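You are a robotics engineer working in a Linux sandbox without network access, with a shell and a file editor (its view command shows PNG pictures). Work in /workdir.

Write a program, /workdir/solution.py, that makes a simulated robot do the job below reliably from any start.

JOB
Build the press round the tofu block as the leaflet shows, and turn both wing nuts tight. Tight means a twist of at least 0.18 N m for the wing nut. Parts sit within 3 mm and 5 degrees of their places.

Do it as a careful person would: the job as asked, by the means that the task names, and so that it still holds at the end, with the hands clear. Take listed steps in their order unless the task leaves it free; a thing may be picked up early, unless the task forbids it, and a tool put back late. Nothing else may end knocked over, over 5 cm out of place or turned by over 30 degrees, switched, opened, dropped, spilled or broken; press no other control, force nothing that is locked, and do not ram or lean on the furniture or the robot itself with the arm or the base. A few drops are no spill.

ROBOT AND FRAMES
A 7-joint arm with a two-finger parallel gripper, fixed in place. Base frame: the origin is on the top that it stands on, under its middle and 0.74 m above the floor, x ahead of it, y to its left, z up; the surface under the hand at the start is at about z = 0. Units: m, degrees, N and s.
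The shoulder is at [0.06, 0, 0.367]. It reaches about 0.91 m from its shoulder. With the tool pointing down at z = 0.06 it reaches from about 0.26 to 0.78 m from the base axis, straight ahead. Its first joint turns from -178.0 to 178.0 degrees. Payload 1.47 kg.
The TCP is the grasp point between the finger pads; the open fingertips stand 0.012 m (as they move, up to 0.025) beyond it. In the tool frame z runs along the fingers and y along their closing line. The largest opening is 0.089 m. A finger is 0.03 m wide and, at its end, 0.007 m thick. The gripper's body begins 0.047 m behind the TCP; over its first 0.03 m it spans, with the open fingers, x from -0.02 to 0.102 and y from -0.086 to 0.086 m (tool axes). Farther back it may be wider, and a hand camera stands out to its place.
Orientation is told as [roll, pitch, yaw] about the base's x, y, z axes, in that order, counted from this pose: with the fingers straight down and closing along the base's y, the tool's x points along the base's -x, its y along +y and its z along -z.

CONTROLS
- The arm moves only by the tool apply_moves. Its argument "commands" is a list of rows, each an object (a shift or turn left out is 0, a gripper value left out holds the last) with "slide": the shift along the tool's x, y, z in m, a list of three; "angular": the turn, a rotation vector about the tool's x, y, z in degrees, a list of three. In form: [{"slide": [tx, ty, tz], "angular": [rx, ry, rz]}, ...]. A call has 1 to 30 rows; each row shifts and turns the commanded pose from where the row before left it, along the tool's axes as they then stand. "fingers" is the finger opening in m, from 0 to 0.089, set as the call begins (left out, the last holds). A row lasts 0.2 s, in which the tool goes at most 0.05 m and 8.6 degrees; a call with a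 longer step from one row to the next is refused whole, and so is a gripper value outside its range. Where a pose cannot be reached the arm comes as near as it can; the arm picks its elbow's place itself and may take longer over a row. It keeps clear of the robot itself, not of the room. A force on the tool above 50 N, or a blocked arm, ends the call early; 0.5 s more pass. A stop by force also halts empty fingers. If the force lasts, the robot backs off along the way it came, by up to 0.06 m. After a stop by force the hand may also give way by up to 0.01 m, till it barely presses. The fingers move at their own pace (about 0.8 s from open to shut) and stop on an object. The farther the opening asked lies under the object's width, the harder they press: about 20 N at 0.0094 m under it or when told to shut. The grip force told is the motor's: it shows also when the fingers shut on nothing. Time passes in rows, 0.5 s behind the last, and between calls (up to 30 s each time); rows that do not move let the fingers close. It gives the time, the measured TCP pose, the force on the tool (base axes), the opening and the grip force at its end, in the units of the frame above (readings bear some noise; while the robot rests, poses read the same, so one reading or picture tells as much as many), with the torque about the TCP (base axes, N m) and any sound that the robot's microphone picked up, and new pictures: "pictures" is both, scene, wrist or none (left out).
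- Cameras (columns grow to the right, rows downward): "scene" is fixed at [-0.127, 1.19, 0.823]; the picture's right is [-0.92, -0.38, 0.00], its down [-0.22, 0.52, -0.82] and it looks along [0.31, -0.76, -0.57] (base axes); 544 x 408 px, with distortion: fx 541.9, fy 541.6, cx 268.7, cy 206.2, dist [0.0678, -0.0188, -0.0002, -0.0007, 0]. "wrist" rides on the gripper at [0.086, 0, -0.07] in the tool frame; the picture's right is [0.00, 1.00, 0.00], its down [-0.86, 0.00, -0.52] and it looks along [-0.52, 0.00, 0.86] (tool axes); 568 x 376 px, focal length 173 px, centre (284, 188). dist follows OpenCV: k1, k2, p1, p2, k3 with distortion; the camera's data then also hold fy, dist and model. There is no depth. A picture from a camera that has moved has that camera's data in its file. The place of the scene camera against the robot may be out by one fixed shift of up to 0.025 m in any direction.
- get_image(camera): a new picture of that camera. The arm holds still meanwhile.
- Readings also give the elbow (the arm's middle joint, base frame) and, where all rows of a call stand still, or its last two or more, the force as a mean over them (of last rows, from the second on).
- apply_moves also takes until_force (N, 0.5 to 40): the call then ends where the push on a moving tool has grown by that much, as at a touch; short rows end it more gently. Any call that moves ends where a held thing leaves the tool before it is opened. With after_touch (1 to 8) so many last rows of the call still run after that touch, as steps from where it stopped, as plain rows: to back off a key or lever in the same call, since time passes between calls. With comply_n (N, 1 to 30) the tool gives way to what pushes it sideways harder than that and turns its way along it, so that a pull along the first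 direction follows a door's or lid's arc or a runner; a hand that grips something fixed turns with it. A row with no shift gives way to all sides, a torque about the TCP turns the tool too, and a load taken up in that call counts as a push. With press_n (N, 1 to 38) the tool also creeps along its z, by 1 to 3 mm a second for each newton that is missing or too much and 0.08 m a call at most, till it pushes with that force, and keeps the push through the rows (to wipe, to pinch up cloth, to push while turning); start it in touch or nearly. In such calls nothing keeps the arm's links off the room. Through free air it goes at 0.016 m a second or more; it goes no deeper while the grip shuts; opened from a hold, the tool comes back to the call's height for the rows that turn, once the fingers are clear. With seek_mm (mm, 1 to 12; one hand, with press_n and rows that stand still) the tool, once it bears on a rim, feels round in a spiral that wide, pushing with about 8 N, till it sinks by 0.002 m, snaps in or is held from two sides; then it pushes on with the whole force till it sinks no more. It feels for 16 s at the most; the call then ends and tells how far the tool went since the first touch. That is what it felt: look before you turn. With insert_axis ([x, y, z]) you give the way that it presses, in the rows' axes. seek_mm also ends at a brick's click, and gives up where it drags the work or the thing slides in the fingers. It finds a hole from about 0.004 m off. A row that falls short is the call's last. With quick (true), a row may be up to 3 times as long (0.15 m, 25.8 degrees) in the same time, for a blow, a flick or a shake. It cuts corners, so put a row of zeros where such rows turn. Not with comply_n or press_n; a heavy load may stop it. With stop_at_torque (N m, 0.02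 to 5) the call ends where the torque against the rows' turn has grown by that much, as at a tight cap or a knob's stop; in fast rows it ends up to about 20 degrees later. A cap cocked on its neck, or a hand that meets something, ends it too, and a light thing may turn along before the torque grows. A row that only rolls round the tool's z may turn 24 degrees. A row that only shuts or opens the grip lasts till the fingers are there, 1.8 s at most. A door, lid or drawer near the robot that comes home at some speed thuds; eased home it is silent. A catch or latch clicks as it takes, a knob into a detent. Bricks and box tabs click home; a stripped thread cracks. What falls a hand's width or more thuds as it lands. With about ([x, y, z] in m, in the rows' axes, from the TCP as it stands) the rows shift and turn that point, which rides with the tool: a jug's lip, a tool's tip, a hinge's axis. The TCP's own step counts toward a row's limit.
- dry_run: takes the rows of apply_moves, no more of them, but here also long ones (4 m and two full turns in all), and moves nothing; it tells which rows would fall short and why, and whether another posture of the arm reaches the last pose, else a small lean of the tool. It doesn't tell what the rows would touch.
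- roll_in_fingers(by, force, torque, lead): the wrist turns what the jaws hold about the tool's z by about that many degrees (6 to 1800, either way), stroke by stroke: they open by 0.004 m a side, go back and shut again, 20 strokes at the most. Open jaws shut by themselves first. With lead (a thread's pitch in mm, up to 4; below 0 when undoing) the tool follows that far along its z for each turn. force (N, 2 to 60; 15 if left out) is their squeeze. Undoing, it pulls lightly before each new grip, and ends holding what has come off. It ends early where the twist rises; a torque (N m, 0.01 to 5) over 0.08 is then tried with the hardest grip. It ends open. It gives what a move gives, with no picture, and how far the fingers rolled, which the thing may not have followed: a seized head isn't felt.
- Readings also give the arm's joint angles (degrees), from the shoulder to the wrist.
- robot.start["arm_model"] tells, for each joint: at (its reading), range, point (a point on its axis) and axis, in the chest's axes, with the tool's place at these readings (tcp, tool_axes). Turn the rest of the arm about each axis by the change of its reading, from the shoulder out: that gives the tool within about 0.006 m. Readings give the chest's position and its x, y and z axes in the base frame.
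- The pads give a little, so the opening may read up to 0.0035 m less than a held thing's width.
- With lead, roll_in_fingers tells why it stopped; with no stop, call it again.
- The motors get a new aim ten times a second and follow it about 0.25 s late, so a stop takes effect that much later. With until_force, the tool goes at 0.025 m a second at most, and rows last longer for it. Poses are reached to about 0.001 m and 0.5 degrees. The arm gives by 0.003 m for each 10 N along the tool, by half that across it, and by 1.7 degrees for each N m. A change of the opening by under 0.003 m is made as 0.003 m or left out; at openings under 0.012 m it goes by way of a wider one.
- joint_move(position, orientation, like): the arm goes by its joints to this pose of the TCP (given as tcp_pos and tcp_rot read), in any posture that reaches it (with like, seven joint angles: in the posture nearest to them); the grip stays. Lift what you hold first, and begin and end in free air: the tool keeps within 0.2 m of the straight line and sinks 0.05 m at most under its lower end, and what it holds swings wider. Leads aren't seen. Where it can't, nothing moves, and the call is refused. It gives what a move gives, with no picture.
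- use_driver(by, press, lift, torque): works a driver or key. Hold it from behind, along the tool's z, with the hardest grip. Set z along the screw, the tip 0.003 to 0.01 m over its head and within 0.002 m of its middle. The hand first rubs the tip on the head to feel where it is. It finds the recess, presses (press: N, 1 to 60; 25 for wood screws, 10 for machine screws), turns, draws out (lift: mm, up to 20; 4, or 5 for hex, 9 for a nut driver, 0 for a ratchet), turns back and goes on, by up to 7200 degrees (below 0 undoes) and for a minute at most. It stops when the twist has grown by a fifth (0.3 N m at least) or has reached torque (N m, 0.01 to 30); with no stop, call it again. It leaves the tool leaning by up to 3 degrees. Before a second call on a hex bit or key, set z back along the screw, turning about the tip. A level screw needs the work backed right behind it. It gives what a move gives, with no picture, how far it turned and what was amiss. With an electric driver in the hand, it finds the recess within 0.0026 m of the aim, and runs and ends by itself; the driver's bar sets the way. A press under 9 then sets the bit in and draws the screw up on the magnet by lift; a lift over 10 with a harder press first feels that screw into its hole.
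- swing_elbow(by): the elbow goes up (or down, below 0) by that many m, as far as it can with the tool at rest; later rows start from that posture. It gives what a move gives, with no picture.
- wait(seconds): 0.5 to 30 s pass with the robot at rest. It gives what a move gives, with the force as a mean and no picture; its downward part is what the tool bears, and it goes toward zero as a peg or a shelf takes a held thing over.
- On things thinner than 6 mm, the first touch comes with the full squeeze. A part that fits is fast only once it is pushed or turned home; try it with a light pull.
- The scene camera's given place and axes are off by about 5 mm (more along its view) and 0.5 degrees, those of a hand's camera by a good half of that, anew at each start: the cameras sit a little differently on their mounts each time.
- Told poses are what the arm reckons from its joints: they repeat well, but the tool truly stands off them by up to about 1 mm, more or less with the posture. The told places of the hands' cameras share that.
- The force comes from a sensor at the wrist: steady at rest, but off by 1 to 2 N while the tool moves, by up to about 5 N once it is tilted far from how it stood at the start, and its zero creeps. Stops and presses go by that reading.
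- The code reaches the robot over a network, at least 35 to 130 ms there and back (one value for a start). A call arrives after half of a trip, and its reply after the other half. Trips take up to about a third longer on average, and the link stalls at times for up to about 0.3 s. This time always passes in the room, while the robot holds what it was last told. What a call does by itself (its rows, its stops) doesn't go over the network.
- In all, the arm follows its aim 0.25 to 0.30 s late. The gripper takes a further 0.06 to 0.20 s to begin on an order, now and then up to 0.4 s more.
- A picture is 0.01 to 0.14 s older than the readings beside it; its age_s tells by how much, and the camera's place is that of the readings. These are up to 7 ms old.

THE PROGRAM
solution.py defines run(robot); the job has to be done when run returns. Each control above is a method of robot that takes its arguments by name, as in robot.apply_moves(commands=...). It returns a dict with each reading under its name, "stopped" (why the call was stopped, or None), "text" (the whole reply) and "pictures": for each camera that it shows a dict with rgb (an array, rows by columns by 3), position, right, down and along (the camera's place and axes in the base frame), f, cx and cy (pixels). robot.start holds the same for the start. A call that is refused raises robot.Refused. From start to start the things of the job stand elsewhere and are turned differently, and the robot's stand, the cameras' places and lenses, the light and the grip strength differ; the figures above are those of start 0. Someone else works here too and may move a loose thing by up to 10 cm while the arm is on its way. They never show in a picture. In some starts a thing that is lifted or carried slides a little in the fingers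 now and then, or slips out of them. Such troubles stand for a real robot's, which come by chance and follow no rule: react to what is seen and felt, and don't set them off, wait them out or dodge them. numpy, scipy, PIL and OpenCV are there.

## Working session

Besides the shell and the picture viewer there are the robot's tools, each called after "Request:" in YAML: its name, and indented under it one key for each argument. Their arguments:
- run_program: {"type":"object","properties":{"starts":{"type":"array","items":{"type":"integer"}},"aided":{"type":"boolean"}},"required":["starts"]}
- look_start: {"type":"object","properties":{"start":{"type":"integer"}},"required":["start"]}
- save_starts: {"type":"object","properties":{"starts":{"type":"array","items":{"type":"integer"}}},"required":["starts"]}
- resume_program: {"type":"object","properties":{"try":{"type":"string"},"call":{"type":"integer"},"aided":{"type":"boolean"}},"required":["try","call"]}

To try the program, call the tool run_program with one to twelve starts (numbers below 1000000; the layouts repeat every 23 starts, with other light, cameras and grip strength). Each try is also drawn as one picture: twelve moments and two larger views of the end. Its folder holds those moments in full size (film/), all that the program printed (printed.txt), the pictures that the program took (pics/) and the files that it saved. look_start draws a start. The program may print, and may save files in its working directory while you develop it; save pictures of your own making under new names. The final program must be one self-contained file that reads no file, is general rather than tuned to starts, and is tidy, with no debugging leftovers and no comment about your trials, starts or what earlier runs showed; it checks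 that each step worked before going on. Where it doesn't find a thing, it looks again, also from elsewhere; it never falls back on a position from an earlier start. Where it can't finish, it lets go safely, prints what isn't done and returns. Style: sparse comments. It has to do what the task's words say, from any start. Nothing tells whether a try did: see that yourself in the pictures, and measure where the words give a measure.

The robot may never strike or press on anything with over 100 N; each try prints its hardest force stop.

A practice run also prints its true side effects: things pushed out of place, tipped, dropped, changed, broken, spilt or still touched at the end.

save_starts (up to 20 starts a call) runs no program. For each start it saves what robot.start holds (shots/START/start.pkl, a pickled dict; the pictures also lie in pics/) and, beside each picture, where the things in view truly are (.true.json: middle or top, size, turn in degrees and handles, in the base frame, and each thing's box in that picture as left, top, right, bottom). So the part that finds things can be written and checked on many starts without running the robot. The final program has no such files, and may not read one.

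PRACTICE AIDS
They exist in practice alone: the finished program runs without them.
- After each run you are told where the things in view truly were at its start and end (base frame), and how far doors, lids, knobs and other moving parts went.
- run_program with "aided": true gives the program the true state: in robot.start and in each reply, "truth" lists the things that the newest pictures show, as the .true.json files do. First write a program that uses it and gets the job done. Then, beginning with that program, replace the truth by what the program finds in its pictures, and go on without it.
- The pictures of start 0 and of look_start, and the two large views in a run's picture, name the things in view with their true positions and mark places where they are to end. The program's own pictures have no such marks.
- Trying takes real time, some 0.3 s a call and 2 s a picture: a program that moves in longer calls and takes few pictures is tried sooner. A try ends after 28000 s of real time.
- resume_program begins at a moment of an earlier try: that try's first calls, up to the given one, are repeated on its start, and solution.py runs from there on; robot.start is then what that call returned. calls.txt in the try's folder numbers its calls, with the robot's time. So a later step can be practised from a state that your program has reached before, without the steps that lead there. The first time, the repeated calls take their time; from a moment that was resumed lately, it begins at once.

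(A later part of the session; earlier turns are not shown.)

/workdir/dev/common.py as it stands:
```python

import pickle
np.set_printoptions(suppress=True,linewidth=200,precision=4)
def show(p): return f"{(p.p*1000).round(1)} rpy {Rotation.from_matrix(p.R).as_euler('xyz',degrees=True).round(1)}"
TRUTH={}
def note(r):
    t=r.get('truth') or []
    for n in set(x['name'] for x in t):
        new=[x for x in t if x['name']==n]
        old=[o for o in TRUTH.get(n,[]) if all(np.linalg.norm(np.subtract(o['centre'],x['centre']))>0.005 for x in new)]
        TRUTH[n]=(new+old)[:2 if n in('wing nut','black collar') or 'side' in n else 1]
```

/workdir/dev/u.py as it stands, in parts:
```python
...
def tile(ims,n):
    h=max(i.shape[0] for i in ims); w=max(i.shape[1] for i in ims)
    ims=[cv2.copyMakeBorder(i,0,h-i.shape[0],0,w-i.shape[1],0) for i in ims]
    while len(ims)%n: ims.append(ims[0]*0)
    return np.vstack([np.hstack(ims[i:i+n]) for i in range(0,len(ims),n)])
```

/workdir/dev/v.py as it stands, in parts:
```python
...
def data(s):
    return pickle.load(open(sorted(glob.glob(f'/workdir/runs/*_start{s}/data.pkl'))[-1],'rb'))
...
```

Request:
run_program:
  starts: [14,15,16,17,18,19,20,21,22]
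  aided: true

```text
start 14: the program ran to its end; ended at 90 s after 84 calls; force stops 1, the hardest at 256 N; side effects: none; picture: runs/008_start14/film.png
truly, at the start (base frame, m): tofu press base middle [0.408, -0.011, 0.07], turned -130.0 degrees; tofu block middle [0.175, -0.169, 0.028], turned 152.0 degrees; long mould side middle [0.559, 0.292, 0.041], turned -136.0 degrees; short mould side middle [0.664, 0.184, 0.037], turned -136.0 degrees; black collar middle [0.311, -0.136, 0.016], turned 56.0 degrees; long mould side middle [0.611, 0.238, 0.041], turned -136.0 degrees; short mould side middle [0.716, 0.131, 0.037], turned -136.0 degrees; black collar middle [0.136, -0.241, 0.016], turned 83.0 degrees; press lid middle [0.023, -0.291, 0.03], turned -133.0 degrees; press bar middle [0.274, -0.388, 0.018], turned 131.0 degrees; wing nut middle [0.137, -0.427, 0.009], turned -97.0 degrees; wing nut middle [0.077, -0.342, 0.019], turned 34.0 degrees; tofu press leaflet middle [0.614, -0.218, 0.133], turned -135.0 degrees; teal board middle [0.2, -0.243, 0.005], turned -135.0 degrees
truly, at the end (base frame, m): tofu press base middle [0.408, -0.011, 0.07], turned -130.0 degrees; long mould side middle [0.559, 0.292, 0.041], turned -136.0 degrees; short mould side middle [0.664, 0.184, 0.037], turned -136.0 degrees; black collar middle [0.311, -0.136, 0.016], turned 56.0 degrees; long mould side middle [0.611, 0.238, 0.041], turned -136.0 degrees; short mould side middle [0.716, 0.131, 0.037], turned -136.0 degrees; press lid middle [0.023, -0.291, 0.03], turned -133.0 degrees; press bar middle [0.274, -0.388, 0.018], turned 131.0 degrees; wing nut middle [0.137, -0.427, 0.009], turned -97.0 degrees; wing nut middle [0.077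, -0.342, 0.019], turned 34.0 degrees; green board middle [0.654, 0.223, 0.011], turned -136.0 degrees; tofu press leaflet middle [0.614, -0.218, 0.133], turned -135.0 degrees; bamboo tray middle [1.01, 0.334, 0.011], turned -135.0 degrees
FAILED [ 175. -169.  220.] rpy [180.    0.  -55.8] the arm can't go there (it found no way there; nothing moved)
black collar short 0, 0.0, 1.0]]
stops so far: 1, the hardest at 256 N
stopped in row 3: the force on the tool passed its limit at 256 N (the readings are from after the stop); the commanded pose is now the measured one

start 15: the program ran to its end; ended at 92 s after 84 calls; force stops 0; side effects: none; picture: runs/008_start15/film.png
truly, at the start (base frame, m): tofu press base middle [0.34, -0.319, 0.07], turned 179.0 degrees; tofu block middle [0.113, -0.218, 0.028], turned 179.0 degrees; long mould side middle [0.67, -0.198, 0.041], turned -180.0 degrees; short mould side middle [0.67, -0.348, 0.037], turned -180.0 degrees; black collar middle [0.152, -0.389, 0.016], turned -175.0 degrees; long mould side middle [0.67, -0.273, 0.041], turned -180.0 degrees; short mould side middle [0.67, -0.423, 0.037], turned -180.0 degrees; black collar middle [-0.062, -0.456, 0.016], turned -151.0 degrees; press lid middle [-0.091, -0.237, 0.03], turned -163.0 degrees; press bar middle [0.042, -0.487, 0.017], turned 69.0 degrees; wing nut middle [0.073, -0.316, 0.019], turned -93.0 degrees; wing nut middle [-0.039, -0.386, 0.019], turned -115.0 degrees; tofu press leaflet middle [0.381, -0.595, 0.133], turned -179.0 degrees; teal board middle [0.037, -0.312, 0.005], turned 179.0 degrees
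truly, at the end (base frame, m): tofu press base middle [0.34, -0.319, 0.07], turned 179.0 degrees; tofu block middle [0.113, -0.218, 0.028], turned 179.0 degrees; long mould side middle [0.67, -0.198, 0.041], turned -180.0 degrees; short mould side middle [0.67, -0.348, 0.037], turned -180.0 degrees; black collar middle [0.152, -0.389, 0.016], turned -175.0 degrees; long mould side middle [0.67, -0.273, 0.041], turned -180.0 degrees; short mould side middle [0.67, -0.423, 0.037], turned -180.0 degrees; black collar middle [-0.062, -0.456, 0.016], turned -151.0 degrees; press lid middle [-0.091, -0.237, 0.03], turned -163.0 degrees; press bar middle [0.042, -0.487, 0.017], turned 69.0 degrees; wing nut middle [-0.008, -0.259, 0.019], turned -55.0 degrees; wing nut middle [-0.038, -0.384, 0.019], turned -115.0 degrees; green board middle [0.69, -0.313, 0.011], turned -180.0 degrees; tofu press leaflet middle [0.381, -0.595, 0.133], turned -179.0 degrees
FAILED [ 113. -218.  220.] rpy [-180.     0.   -76.3] the arm can't go there (it found no way there; nothing moved)

start 16: the program ran to its end; ended at 86 s after 84 calls; force stops 0; side effects: none; picture: runs/008_start16/film.png
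truly, at the start (base frame, m): tofu press base middle [0.297, 0.288, 0.07], turned -88.0 degrees; tofu block middle [0.251, 0.02, 0.028], turned 42.0 degrees; long mould side middle [0.198, 0.57, 0.041], turned -90.0 degrees; short mould side middle [0.348, 0.57, 0.037], turned -90.0 degrees; black collar middle [0.318, 0.103, 0.016], turned -60.0 degrees; long mould side middle [0.273, 0.57, 0.041], turned -90.0 degrees; short mould side middle [0.423, 0.57, 0.037], turned -90.0 degrees; black collar middle [0.343, -0.025, 0.016], turned -121.0 degrees; press lid middle [0.237, -0.107, 0.03], turned 100.0 degrees; press bar middle [0.413, -0.03, 0.018], turned -90.0 degrees; wing nut middle [0.31, -0.091, 0.019], turned 27.0 degrees; wing nut middle [0.272, -0.212, 0.008], turned -10.0 degrees; teal board middle [0.313, -0.03, 0.005], turned -90.0 degrees; tofu press leaflet middle [0.588, 0.28, 0.133], turned -90.0 degrees
truly, at the end (base frame, m): tofu press base middle [0.297, 0.288, 0.07], turned -88.0 degrees; tofu block middle [0.251, 0.02, 0.028], turned 42.0 degrees; long mould side middle [0.198, 0.57, 0.041], turned -90.0 degrees; short mould side middle [0.348, 0.57, 0.037], turned -90.0 degrees; black collar middle [0.318, 0.103, 0.016], turned -60.0 degrees; long mould side middle [0.273, 0.57, 0.041], turned -90.0 degrees; short mould side middle [0.423, 0.57, 0.037], turned -90.0 degrees; black collar middle [0.343, -0.025, 0.016], turned -121.0 degrees; press lid middle [0.237, -0.107, 0.03], turned 100.0 degrees; press bar middle [0.413, -0.03, 0.018], turned -90.0 degrees; wing nut middle [0.31, -0.091, 0.019], turned 27.0 degrees; wing nut middle [0.272, -0.212, 0.008], turned -10.0 degrees; green board middle [0.313, 0.59, 0.011], turned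 -90.0 degrees; tofu press leaflet middle [0.588, 0.28, 0.133], turned -90.0 degrees; bamboo tray middle [0.478, 0.95, 0.011], turned -90.0 degrees
FAILED [ 237. -107.  220.] rpy [180.    0.  -31.2] the arm can't go there (it found no way there; nothing moved)

start 17: the program ran to its end; ended at 90 s after 88 calls; force stops 0; side effects: none; picture: runs/008_start17/film.png
truly, at the start (base frame, m): tofu press base middle [0.303, 0.253, 0.07], turned -88.0 degrees; tofu block middle [0.199, -0.009, 0.028], turned -90.0 degrees; long mould side middle [0.197, 0.539, 0.041], turned -89.0 degrees; short mould side middle [0.347, 0.542, 0.037], turned -89.0 degrees; black collar middle [0.281, 0.068, 0.016], turned 132.0 degrees; long mould side middle [0.272, 0.54, 0.041], turned -89.0 degrees; short mould side middle [0.422, 0.544, 0.037], turned -89.0 degrees; black collar middle [0.503, -0.065, 0.006], turned 143.0 degrees; press lid middle [0.227, -0.242, 0.03], turned -47.0 degrees; press bar middle [0.394, -0.083, 0.018], turned -90.0 degrees; wing nut middle [0.355, -0.115, 0.019], turned -96.0 degrees; wing nut middle [0.393, -0.251, 0.009], turned -96.0 degrees; tofu press leaflet middle [0.595, 0.249, 0.133], turned -92.0 degrees; teal board middle [0.294, -0.083, 0.005], turned -90.0 degrees
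truly, at the end (base frame, m): tofu press base middle [0.303, 0.253, 0.07], turned -88.0 degrees; tofu block middle [0.199, -0.009, 0.028], turned -90.0 degrees; long mould side middle [0.197, 0.539, 0.041], turned -89.0 degrees; short mould side middle [0.347, 0.542, 0.037], turned -89.0 degrees; black collar middle [0.281, 0.068, 0.016], turned 132.0 degrees; long mould side middle [0.272, 0.54, 0.041], turned -89.0 degrees; short mould side middle [0.422, 0.544, 0.037], turned -89.0 degrees; black collar middle [0.503, -0.065, 0.006], turned 143.0 degrees; press lid middle [0.227, -0.242, 0.03], turned -47.0 degrees; press bar middle [0.394, -0.083, 0.018], turned -90.0 degrees; wing nut middle [0.355, -0.115, 0.019], turned -96.0 degrees; wing nut middle [0.393, -0.251, 0.009], turned -96.0 degrees; green board middle [0.312, 0.561, 0.011], turned -89.0 degrees; tofu press leaflet middle [0.595, 0.249, 0.133], turned -92.0 degrees; bamboo tray middle [0.478, 0.9, 0.011], turned -90.0 degrees

start 18: the program ran to its end; ended at 86 s after 84 calls; force stops 0; side effects: none; picture: runs/008_start18/film.png
truly, at the start (base frame, m): tofu press base middle [0.342, 0.279, 0.07], turned -88.0 degrees; tofu block middle [0.212, 0.05, 0.028], turned -92.0 degrees; long mould side middle [0.191, 0.582, 0.041], turned -91.0 degrees; short mould side middle [0.341, 0.58, 0.037], turned -91.0 degrees; black collar middle [0.283, 0.123, 0.016], turned -60.0 degrees; long mould side middle [0.266, 0.581, 0.041], turned -91.0 degrees; short mould side middle [0.416, 0.579, 0.037], turned -91.0 degrees; black collar middle [0.272, -0.007, 0.016], turned -92.0 degrees; press lid middle [0.233, -0.118, 0.03], turned 0.0 degrees; press bar middle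 [0.405, -0.117, 0.018], turned 64.0 degrees; wing nut middle [0.314, -0.068, 0.021], turned -92.0 degrees; wing nut middle [0.31, 0.027, 0.019], turned 84.0 degrees; tofu press leaflet middle [0.598, 0.228, 0.133], turned -89.0 degrees; teal board middle [0.305, -0.028, 0.005], turned -92.0 degrees
truly, at the end (base frame, m): tofu press base middle [0.342, 0.279, 0.07], turned -88.0 degrees; tofu block middle [0.212, 0.05, 0.028], turned -92.0 degrees; long mould side middle [0.191, 0.582, 0.041], turned -91.0 degrees; short mould side middle [0.341, 0.58, 0.037], turned -91.0 degrees; black collar middle [0.283, 0.123, 0.016], turned -60.0 degrees; long mould side middle [0.266, 0.581, 0.041], turned -91.0 degrees; short mould side middle [0.416, 0.579, 0.037], turned -91.0 degrees; press lid middle [0.233, -0.118, 0.03], turned 0.0 degrees; press bar middle [0.405, -0.117, 0.018], turned 64.0 degrees; wing nut middle [0.314, -0.068, 0.021], turned -92.0 degrees; wing nut middle [0.31, 0.027, 0.019], turned 84.0 degrees; green board middle [0.306, 0.601, 0.011], turned -91.0 degrees; tofu press leaflet middle [0.598, 0.228, 0.133], turned -89.0 degrees; bamboo tray middle [0.478, 0.95, 0.011], turned -90.0 degrees
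FAILED [ 233. -118.  220.] rpy [180.    0.  -34.3] the arm can't go there (it found no way there; nothing moved)

start 19: the program ran to its end; ended at 83 s after 84 calls; force stops 0; side effects: none; picture: runs/008_start19/film.png
truly, at the start (base frame, m): tofu press base middle [0.456, 0.058, 0.07], turned -148.0 degrees; tofu block middle [0.273, -0.065, 0.028], turned 39.0 degrees; long mould side middle [0.614, 0.334, 0.041], turned -135.0 degrees; short mould side middle [0.72, 0.228, 0.037], turned -135.0 degrees; black collar middle [0.39, -0.113, 0.016], turned -118.0 degrees; long mould side middle [0.667, 0.281, 0.041], turned -135.0 degrees; short mould side middle [0.773, 0.174, 0.037], turned -135.0 degrees; black collar middle [0.321, -0.171, 0.016], turned -42.0 degrees; press lid middle [0.095, -0.228, 0.03], turned 28.0 degrees; press bar middle [0.316, -0.253, 0.018], turned -136.0 degrees; wing nut middle [0.281, -0.207, 0.019], turned -172.0 degrees; wing nut middle [0.203, -0.349, 0.019], turned -86.0 degrees; green board middle [0.709, 0.266, 0.011], turned -135.0 degrees
truly, at the end (base frame, m): tofu press base middle [0.456, 0.058, 0.07], turned -148.0 degrees; tofu block middle [0.273, -0.065, 0.028], turned 39.0 degrees; long mould side middle [0.614, 0.334, 0.041], turned -135.0 degrees; short mould side middle [0.72, 0.228, 0.037], turned -135.0 degrees; black collar middle [0.39, -0.113, 0.016], turned -118.0 degrees; long mould side middle [0.667, 0.281, 0.041], turned -135.0 degrees; short mould side middle [0.773, 0.174, 0.037], turned -135.0 degrees; black collar middle [0.321, -0.171, 0.016], turned -42.0 degrees; press lid middle [0.095, -0.228, 0.03], turned 28.0 degrees; press bar middle [0.316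, -0.253, 0.018], turned -136.0 degrees; wing nut middle [0.281, -0.207, 0.019], turned -172.0 degrees; wing nut middle [0.203, -0.349, 0.019], turned -86.0 degrees; green board middle [0.709, 0.266, 0.011], turned -135.0 degrees; tofu press leaflet middle [0.684, -0.147, 0.133], turned -135.0 degrees
FAILED [  95. -228.  220.] rpy [180.    0.  -81.3] the arm can't go there (it found no way there; nothing moved)

start 20: the program ran to its end; ended at 84 s after 84 calls; force stops 0; side effects: none; picture: runs/008_start20/film.png
truly, at the start (base frame, m): tofu press base middle [0.366, 0.287, 0.07], turned -95.0 degrees; tofu block middle [0.201, 0.037, 0.028], turned -89.0 degrees; long mould side middle [0.198, 0.57, 0.041], turned -90.0 degrees; short mould side middle [0.348, 0.57, 0.037], turned -90.0 degrees; black collar middle [0.363, 0.107, 0.016], turned -120.0 degrees; long mould side middle [0.273, 0.57, 0.041], turned -90.0 degrees; short mould side middle [0.423, 0.57, 0.037], turned -90.0 degrees; black collar middle [0.267, -0.006, 0.016], turned 47.0 degrees; press lid middle [0.223, -0.126, 0.03], turned -127.0 degrees; press bar middle [0.475, -0.086, 0.017], turned -22.0 degrees; wing nut middle [0.381, -0.206, 0.009], turned 97.0 degrees; wing nut middle [0.256, -0.222, 0.009], turned -112.0 degrees; green board middle [0.313, 0.59, 0.011], turned -90.0 degrees
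truly, at the end (base frame, m): tofu press base middle [0.366, 0.287, 0.07], turned -95.0 degrees; tofu block middle [0.201, 0.037, 0.028], turned -89.0 degrees; long mould side middle [0.198, 0.57, 0.041], turned -90.0 degrees; short mould side middle [0.348, 0.57, 0.037], turned -90.0 degrees; black collar middle [0.363, 0.107, 0.016], turned -120.0 degrees; long mould side middle [0.273, 0.57, 0.041], turned -90.0 degrees; short mould side middle [0.423, 0.57, 0.037], turned -90.0 degrees; black collar middle [0.267, -0.006, 0.016], turned 47.0 degrees; press lid middle [0.223, -0.126, 0.03], turned -127.0 degrees; press bar middle [0.475, -0.086, 0.017], turned -22.0 degrees; wing nut middle [0.381, -0.206, 0.009], turned 97.0 degrees; wing nut middle [0.256, -0.222, 0.009], turned -112.0 degrees; green board middle [0.313, 0.59, 0.011], turned -90.0 degrees; tofu press leaflet middle [0.591, 0.266, 0.133], turned -88.0 degrees; bamboo tray middle [0.478, 0.95, 0.011], turned -90.0 degrees
FAILED [ 223. -126.  220.] rpy [180.    0.  -37.7] the arm can't go there (it found no way there; nothing moved)

start 21: the program ran to its end; ended at 85 s after 84 calls; force stops 0; side effects: none; picture: runs/008_start21/film.png
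truly, at the start (base frame, m): tofu press base middle [0.322, 0.245, 0.07], turned -6.0 degrees; tofu block middle [0.237, -0.266, 0.024], turned -172.0 degrees; long mould side middle [0.198, 0.52, 0.041], turned -90.0 degrees; short mould side middle [0.348, 0.52, 0.037], turned -90.0 degrees; black collar middle [0.255, 0.013, 0.016], turned 48.0 degrees; long mould side middle [0.273, 0.52, 0.041], turned -90.0 degrees; short mould side middle [0.423, 0.52, 0.037], turned -90.0 degrees; black collar middle [0.411, -0.258, 0.006], turned -150.0 degrees; press lid middle [0.254, -0.111, 0.03], turned -95.0 degrees; press bar middle [0.419, -0.061, 0.018], turned 93.0 degrees; wing nut middle [0.338, -0.09, 0.019], turned 165.0 degrees; wing nut middle [0.333, -0.252, 0.009], turned 116.0 degrees; green board middle [0.313, 0.54, 0.011], turned -90.0 degrees
truly, at the end (base frame, m): tofu press base middle [0.322, 0.245, 0.07], turned -6.0 degrees; tofu block middle [0.237, -0.266, 0.024], turned -172.0 degrees; long mould side middle [0.198, 0.52, 0.041], turned -90.0 degrees; short mould side middle [0.348, 0.52, 0.037], turned -90.0 degrees; black collar middle [0.255, 0.013, 0.016], turned 48.0 degrees; long mould side middle [0.273, 0.52, 0.041], turned -90.0 degrees; short mould side middle [0.423, 0.52, 0.037], turned -90.0 degrees; black collar middle [0.411, -0.258, 0.006], turned -150.0 degrees; press lid middle [0.254, -0.111, 0.03], turned -95.0 degrees; press bar middle [0.419, -0.061, 0.018], turned 93.0 degrees; wing nut middle [0.338, -0.09, 0.019], turned 165.0 degrees; wing nut middle [0.333, -0.252, 0.009], turned 116.0 degrees; green board middle [0.313, 0.54, 0.011], turned -90.0 degrees; tofu press leaflet middle [0.597, 0.166, 0.133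], turned -89.0 degrees; bamboo tray middle [0.478, 0.9, 0.011], turned -90.0 degrees
FAILED [ 254. -111.  220.] rpy [180.    0.  -29.8] the arm can't go there (it found no way there; nothing moved)

start 22: the program ran to its end; ended at 87 s after 80 calls; force stops 1, the hardest at 208 N; side effects: none; picture: runs/008_start22/film.png
truly, at the start (base frame, m): tofu press base middle [0.486, 0.042, 0.07], turned -136.0 degrees; tofu block middle [0.274, -0.019, 0.028], turned 29.0 degrees; long mould side middle [0.614, 0.334, 0.041], turned -135.0 degrees; short mould side middle [0.72, 0.228, 0.037], turned -135.0 degrees; black collar middle [0.402, -0.086, 0.016], turned -46.0 degrees; long mould side middle [0.667, 0.281, 0.041], turned -135.0 degrees; short mould side middle [0.773, 0.174, 0.037], turned -135.0 degrees; black collar middle [0.289, -0.138, 0.016], turned -138.0 degrees; press lid middle [0.197, -0.124, 0.03], turned -110.0 degrees; press bar middle [0.317, -0.276, 0.018], turned -166.0 degrees; wing nut middle [0.247, -0.191, 0.019], turned 100.0 degrees; wing nut middle [0.139, -0.286, 0.009], turned -130.0 degrees; tofu press leaflet middle [0.679, -0.159, 0.133], turned -136.0 degrees; teal board middle [0.253, -0.158, 0.005], turned -138.0 degrees
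truly, at the end (base frame, m): tofu press base middle [0.486, 0.042, 0.07], turned -136.0 degrees; tofu block middle [0.274, -0.019, 0.028], turned 29.0 degrees; long mould side middle [0.614, 0.334, 0.041], turned -135.0 degrees; short mould side middle [0.72, 0.228, 0.037], turned -135.0 degrees; black collar middle [0.402, -0.086, 0.016], turned -46.0 degrees; long mould side middle [0.667, 0.281, 0.041], turned -135.0 degrees; short mould side middle [0.773, 0.174, 0.037], turned -135.0 degrees; black collar middle [0.289, -0.138, 0.016], turned -138.0 degrees; press lid middle [0.197, -0.124, 0.03], turned -110.0 degrees; press bar middle [0.317, -0.276, 0.018], turned -166.0 degrees; wing nut middle [0.247, -0.191, 0.019], turned 100.0 degrees; wing nut middle [0.139, -0.286, 0.009], turned -130.0 degrees; green board middle [0.709, 0.266, 0.011], turned -135.0 degrees; tofu press leaflet middle [0.679, -0.159, 0.133], turned -136.0 degrees
FAILED [ 208.3 -134.2  220. ] rpy [180.    0.  -42.1] the arm can't go there (it found no way there; nothing moved)
black collar short 0, 0.0, 1.0]]
stops so far: 1, the hardest at 208 N
stopped in row 3: the force on the tool passed its limit at 208 N (the readings are from after the stop); the commanded pose is now the measured one
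FAILED [614. 334. 220.] rpy [180.   0.  45.] the arm can't go there (it found no way there; nothing moved)
```

```bash
cd /workdir/dev; python3 -c "
from v import *
ims=[]
for s in [14,22]:
    for d in data(s)['D']:
        if d['tag']=='black collar' and d['p'][2]>0.105: print(s,d['tag'],d['p'],d['R'][:,1]); ims.append(d['pic']['rgb'][:,:,::-1])
        elif d['tag']=='black collar': print(s,'ok',d['p'],d['R'][:,1]); ims.append(d['pic']['rgb'][:,:,::-1])
    fs=sorted(glob.glob(f'../runs/008_start{s}/film/*.png')); print([f.split('/')[-1] for f in fs]); ims.append(cv2.imread(fs[7]))
cv2.imwrite('../tmp/a.png',tile(ims,3))
"; grep -n -i stop ../runs/008_start14/calls.txt ../runs/008_start22/calls.txt; sed -n 44,58p ../runs/008_start14/calls.txt | tr '\n' ';'; sed -n 44,58p ../runs/008_start22/calls.txt | tr '\n' ';'
```

```text
14 black collar [ 0.3099 -0.1361  0.1422] [-0.4726 -0.8813 -0.0035]
14 ok [ 0.1359 -0.241   0.1017] [-0.9537 -0.3007 -0.0017]
['00_0s.png', '01_6s.png', '02_18s.png', '03_25s.png', '04_37s.png', '05_42s.png', '06_54s.png', '07_59s.png', '08_71s.png', '09_77s.png', '10_87s.png', '11_90s.png']
22 black collar [ 0.4019 -0.0863  0.1101] [-0.2488 -0.9685 -0.007 ]
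22 ok [ 0.2898 -0.1385  0.1011] [-0.515  -0.8572 -0.0035]
['00_0s.png', '01_6s.png', '02_17s.png', '03_24s.png', '04_35s.png', '05_40s.png', '06_52s.png', '07_58s.png', '08_70s.png', '09_75s.png', '10_87s.png', '11_87s.png']
44 55.2 s joint_move;45 55.3 s get_image;46 56.6 s apply_moves;47 56.7 s get_image;48 57.7 s apply_moves;49 59.4 s joint_move;50 59.5 s get_image;51 60.7 s apply_moves;52 60.8 s get_image;53 62.1 s apply_moves;54 63.8 s joint_move;55 63.9 s get_image;56 65.2 s apply_moves;57 65.2 s get_image;58 66.5 s apply_moves;44 54.6 s joint_move;45 54.7 s get_image;46 56.1 s apply_moves;47 56.2 s get_image;48 58.2 s apply_moves;49 59.4 s joint_move;50 59.5 s get_image;51 60.7 s apply_moves;52 60.8 s get_image;53 62.0 s apply_moves;54 63.1 s joint_move;55 63.2 s get_image;56 64.4 s apply_moves;57 64.5 s get_image;58 65.7 s apply_moves;
```

View /workdir/tmp/a.png

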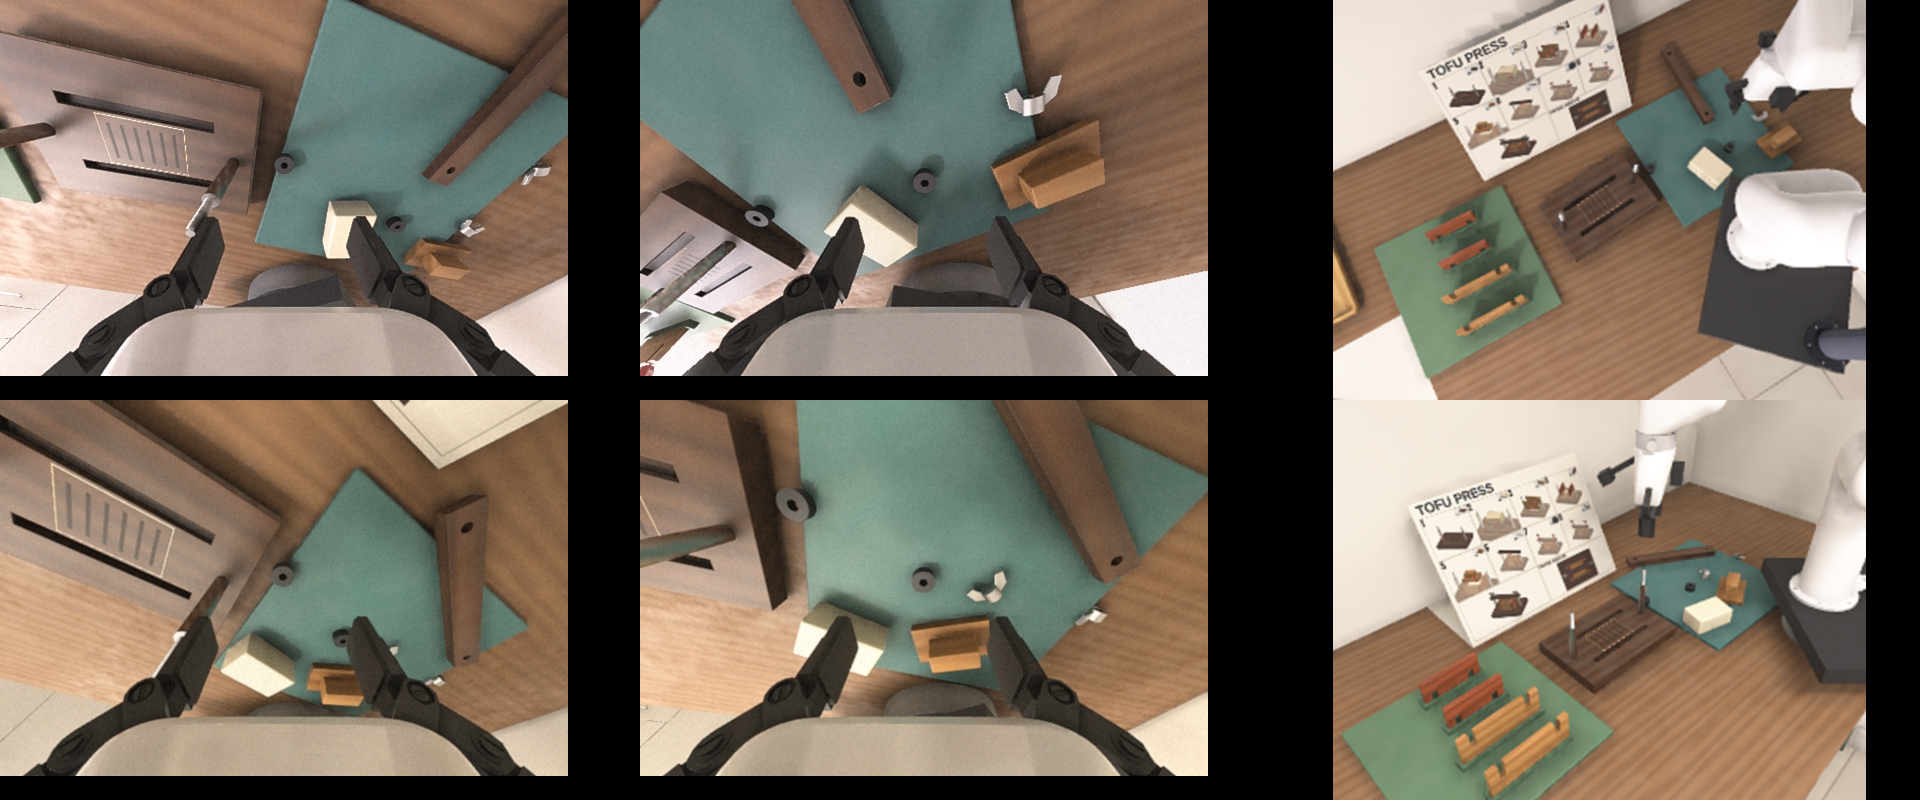

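```bash
cd /workdir && cat mk.sh && cat src/a_geom.py src/b_parts.py
```

```text
#!/bin/bash
cd /workdir; if [ $# -eq 0 ]; then cat src/*.py > solution.py; else cat src/*.py dev/common.py "$@" > solution.py; fi; python3 -c "exec(open('solution.py').read())"
"""Builds the tofu press in the leaflet's order and tightens both wing nuts."""
import itertools

import cv2
import numpy as np
from scipy import ndimage
from scipy.spatial import ConvexHull
from scipy.spatial.transform import Rotation

MM = 0.001
X, Y, Z = np.eye(3)


# ---------------------------------------------------------------- geometry

def unit(v):
    return v / np.maximum(np.linalg.norm(v, axis=-1, keepdims=True), 1e-12)


def wrap(degrees):
    return (degrees + 180) % 360 - 180


def heading(v):
    return np.degrees(np.arctan2(v[1], v[0]))


def turn(axis, degrees):
    return cv2.Rodrigues(unit(np.asarray(axis, float)) * np.radians(degrees))[0]


def angle_between(a, b):
    return np.degrees(np.arccos(np.clip(unit(a) @ unit(b), -1, 1)))


def swing(a, b):
    """The shortest rotation that takes direction a to direction b."""
    return turn(np.cross(a, b), angle_between(a, b))


class Pose:
    def __init__(self, p=(0, 0, 0), R=np.eye(3)):
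        self.p, self.R = np.array(p, float), np.array(R, float)

    def __matmul__(self, other):
        return Pose(self.p + self.R @ other.p, self.R @ other.R)

    def __call__(self, points):
        return np.asarray(points) @ self.R.T + self.p

    def inv(self):
        return Pose(-self.R.T @ self.p, self.R.T)

    def shifted(self, by):
        return Pose(self.p + by, self.R)

    def at_height(self, z):
        return Pose([self.p[0], self.p[1], z], self.R)

    def turned(self, R, about):
        return Pose(about + R @ (self.p - about), R @ self.R)

    def distance(self, other):
        return np.linalg.norm(self.p - other.p)

    def angle(self, other):
        return np.degrees(np.arccos(np.clip((np.sum(self.R * other.R) - 1) / 2, -1, 1)))

    x = property(lambda self: self.R[:, 0])
    y = property(lambda self: self.R[:, 1])
    z = property(lambda self: self.R[:, 2])
    tilt = property(lambda self: angle_between(self.z, Z))


def box(x, y, z):
    """Corners of a box. Each extent, in mm, is a (low, high) pair or a half width."""
    return np.array(list(itertools.product(*[(-e, e) if np.isscalar(e) else e for e in (x, y, z)]))) * MM


def circle(x, radius, z, corners=32):
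    a = np.linspace(0, 2 * np.pi, corners + 1)
    return np.stack([x + radius * np.cos(a), radius * np.sin(a), z + 0 * a], 1) * MM


def cylinder(x, radius, low, high):
    return np.vstack([circle(x, radius, low)[1:], circle(x, radius, high)[1:]])


def rectangle(x, y, z):
    return box(x, y, (z,))[[0, 1, 3, 2, 0]]


def along(a, b, spacing):
    n = max(1, round(np.linalg.norm(b - a) / spacing))
    return a + (b - a) * ((np.arange(n) + 0.5) / n)[:, None]


STEP, BRIGHT_LINE, DARK_LINE = 0, 1, -1


class Solid:
    """A union of convex pieces, with points along its edges and along the lines drawn on it."""

    def __init__(self, pieces, lines=(), spacing=2.5 * MM):
        hulls = [ConvexHull(piece) for piece in pieces]
        self.pieces = pieces
        self.corners = np.vstack(pieces)
        self.low, self.high = self.corners.min(0), self.corners.max(0)
        self.planes = [np.unique(hull.equations.round(6) + 0.0, axis=0) for hull in hulls]
        rows = [row for hull in hulls for row in self._edge_rows(hull, spacing)]
        for line, kind in lines:
            for a, b in zip(line, line[1:]):
                rows += [(p, unit(b - a), Z, Z, False, kind) for p in along(a, b, spacing)]
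        self.points, self.tangents, self.left, self.right, self.smooth, self.kind = map(np.array, zip(*rows))

    def _edge_rows(self, hull, spacing):
        for i, neighbours in enumerate(hull.neighbors):
            for k, j in enumerate(neighbours):
                left, right = hull.equations[i, :3], hull.equations[j, :3]
                if j < i or left @ right > 0.9999:
                    continue
                a, b = hull.points[np.delete(hull.simplices[i], k)]
                points, smooth = along(a, b, spacing), left @ right > 0.9
                beyond = [left + right] if smooth else [left - 0.1 * right, right - 0.1 * left]
                free = np.all([self.distance(points + 0.2 * MM * unit(v)) > 0 for v in beyond], axis=0)
                yield from ((p, unit(b - a), left, right, smooth, STEP) for p in points[free])

    def distance(self, points):
        """A lower bound of each point's distance from the solid; negative inside."""
        return np.min([(points @ e[:, :3].T + e[:, 3]).max(1) for e in self.planes], axis=0)

    def hides(self, points, eye):
        hidden = np.zeros(len(points), bool)
        for e in self.planes:
            near, far = points @ e[:, :3].T + e[:, 3] + 0.03 * MM, e[:, :3] @ eye + e[:, 3]
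            t = near / np.where(near == far, 1e-12, near - far)
            enter = np.where(near > 0, np.where(far > 0, 2, t), 0).max(1)
            leave = np.where((near <= 0) & (far > 0), t, 1).min(1)
            hidden |= enter < leave
        return hidden

    def edges_seen_from(self, eye):
        sight = eye - self.points
        left, right = (sight * self.left).sum(1) > 0, (sight * self.right).sum(1) > 0
        index = np.flatnonzero(~self.smooth | (left != right))
        return index[~self.hides(self.points[index], eye)]


# ---------------------------------------------------------------- the kit (mm)
# The base's origin lies on the table under its middle; the other parts' origins are their middles.

BASE_TOP, GROOVE_Y, NOTCH_X, STUD_X, STUD_TOP = 28, 36, 52, 98, 140
SIGNS = (-1, 1)


def span(sign, a, b):
    return sign * a, sign * b


def wing(sign):
    outline = [(7, 2), (18, 9), (21, 21.5), (13.5, 22), (7, 11.5)]
    return np.array([(sign * x, y, z - 11) for x, z in outline for y in (-1.5, 1.5)]) * MM


def bores(places, radius, heights):
    return [(circle(x, radius, z, 14), STEP) for x in places for z in heights]


BASE_PRINT = ([(rectangle(44, 28, BASE_TOP), BRIGHT_LINE)]
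              + [(box((x,), 19, (BASE_TOP,)), DARK_LINE) for x in 13.3 * np.arange(-2.5, 3)])
SOLIDS = {
    "base": Solid([box(120, 80, (0, BASE_TOP))]
                  + [cylinder(s * STUD_X, 7, BASE_TOP, 104) for s in SIGNS]
                  + [cylinder(s * STUD_X, 4, 104, STUD_TOP) for s in SIGNS],
                  BASE_PRINT + [(rectangle(75.5, span(s, 30.5, 41.5), BASE_TOP), STEP) for s in SIGNS], 4 * MM),
    "tofu": Solid([box(44, 28, 18)]),
    "long side": Solid([box(75, 5, (-31, 4)), box(46.5, 5, (4, 31))]
                       + [box(span(s, 57.5, 75), 5, (4, 31)) for s in SIGNS]),
    "short side": Solid([box(55, 5, (0, 27)), box(30.5, 5, (-27, 0))]
                        + [box(span(s, 41.5, 55), 5, (-27, 0)) for s in SIGNS]),
    "lid": Solid([box(46, 30, (-20, -8)), box(25, 15, (-8, 20))]),
    "bar": Solid([box(118, 15, 8)], bores((-STUD_X, STUD_X), 4.6, (-8, 8)), 3 * MM),
    "collar": Solid([cylinder(0, 12, -6, 6)], bores((0,), 4.3, (-6, 6))),
    "nut": Solid([cylinder(0, 9, -11, 2)] + [wing(s) for s in SIGNS], bores((0,), 4, (-11, 2)), 1.8 * MM),
}
```

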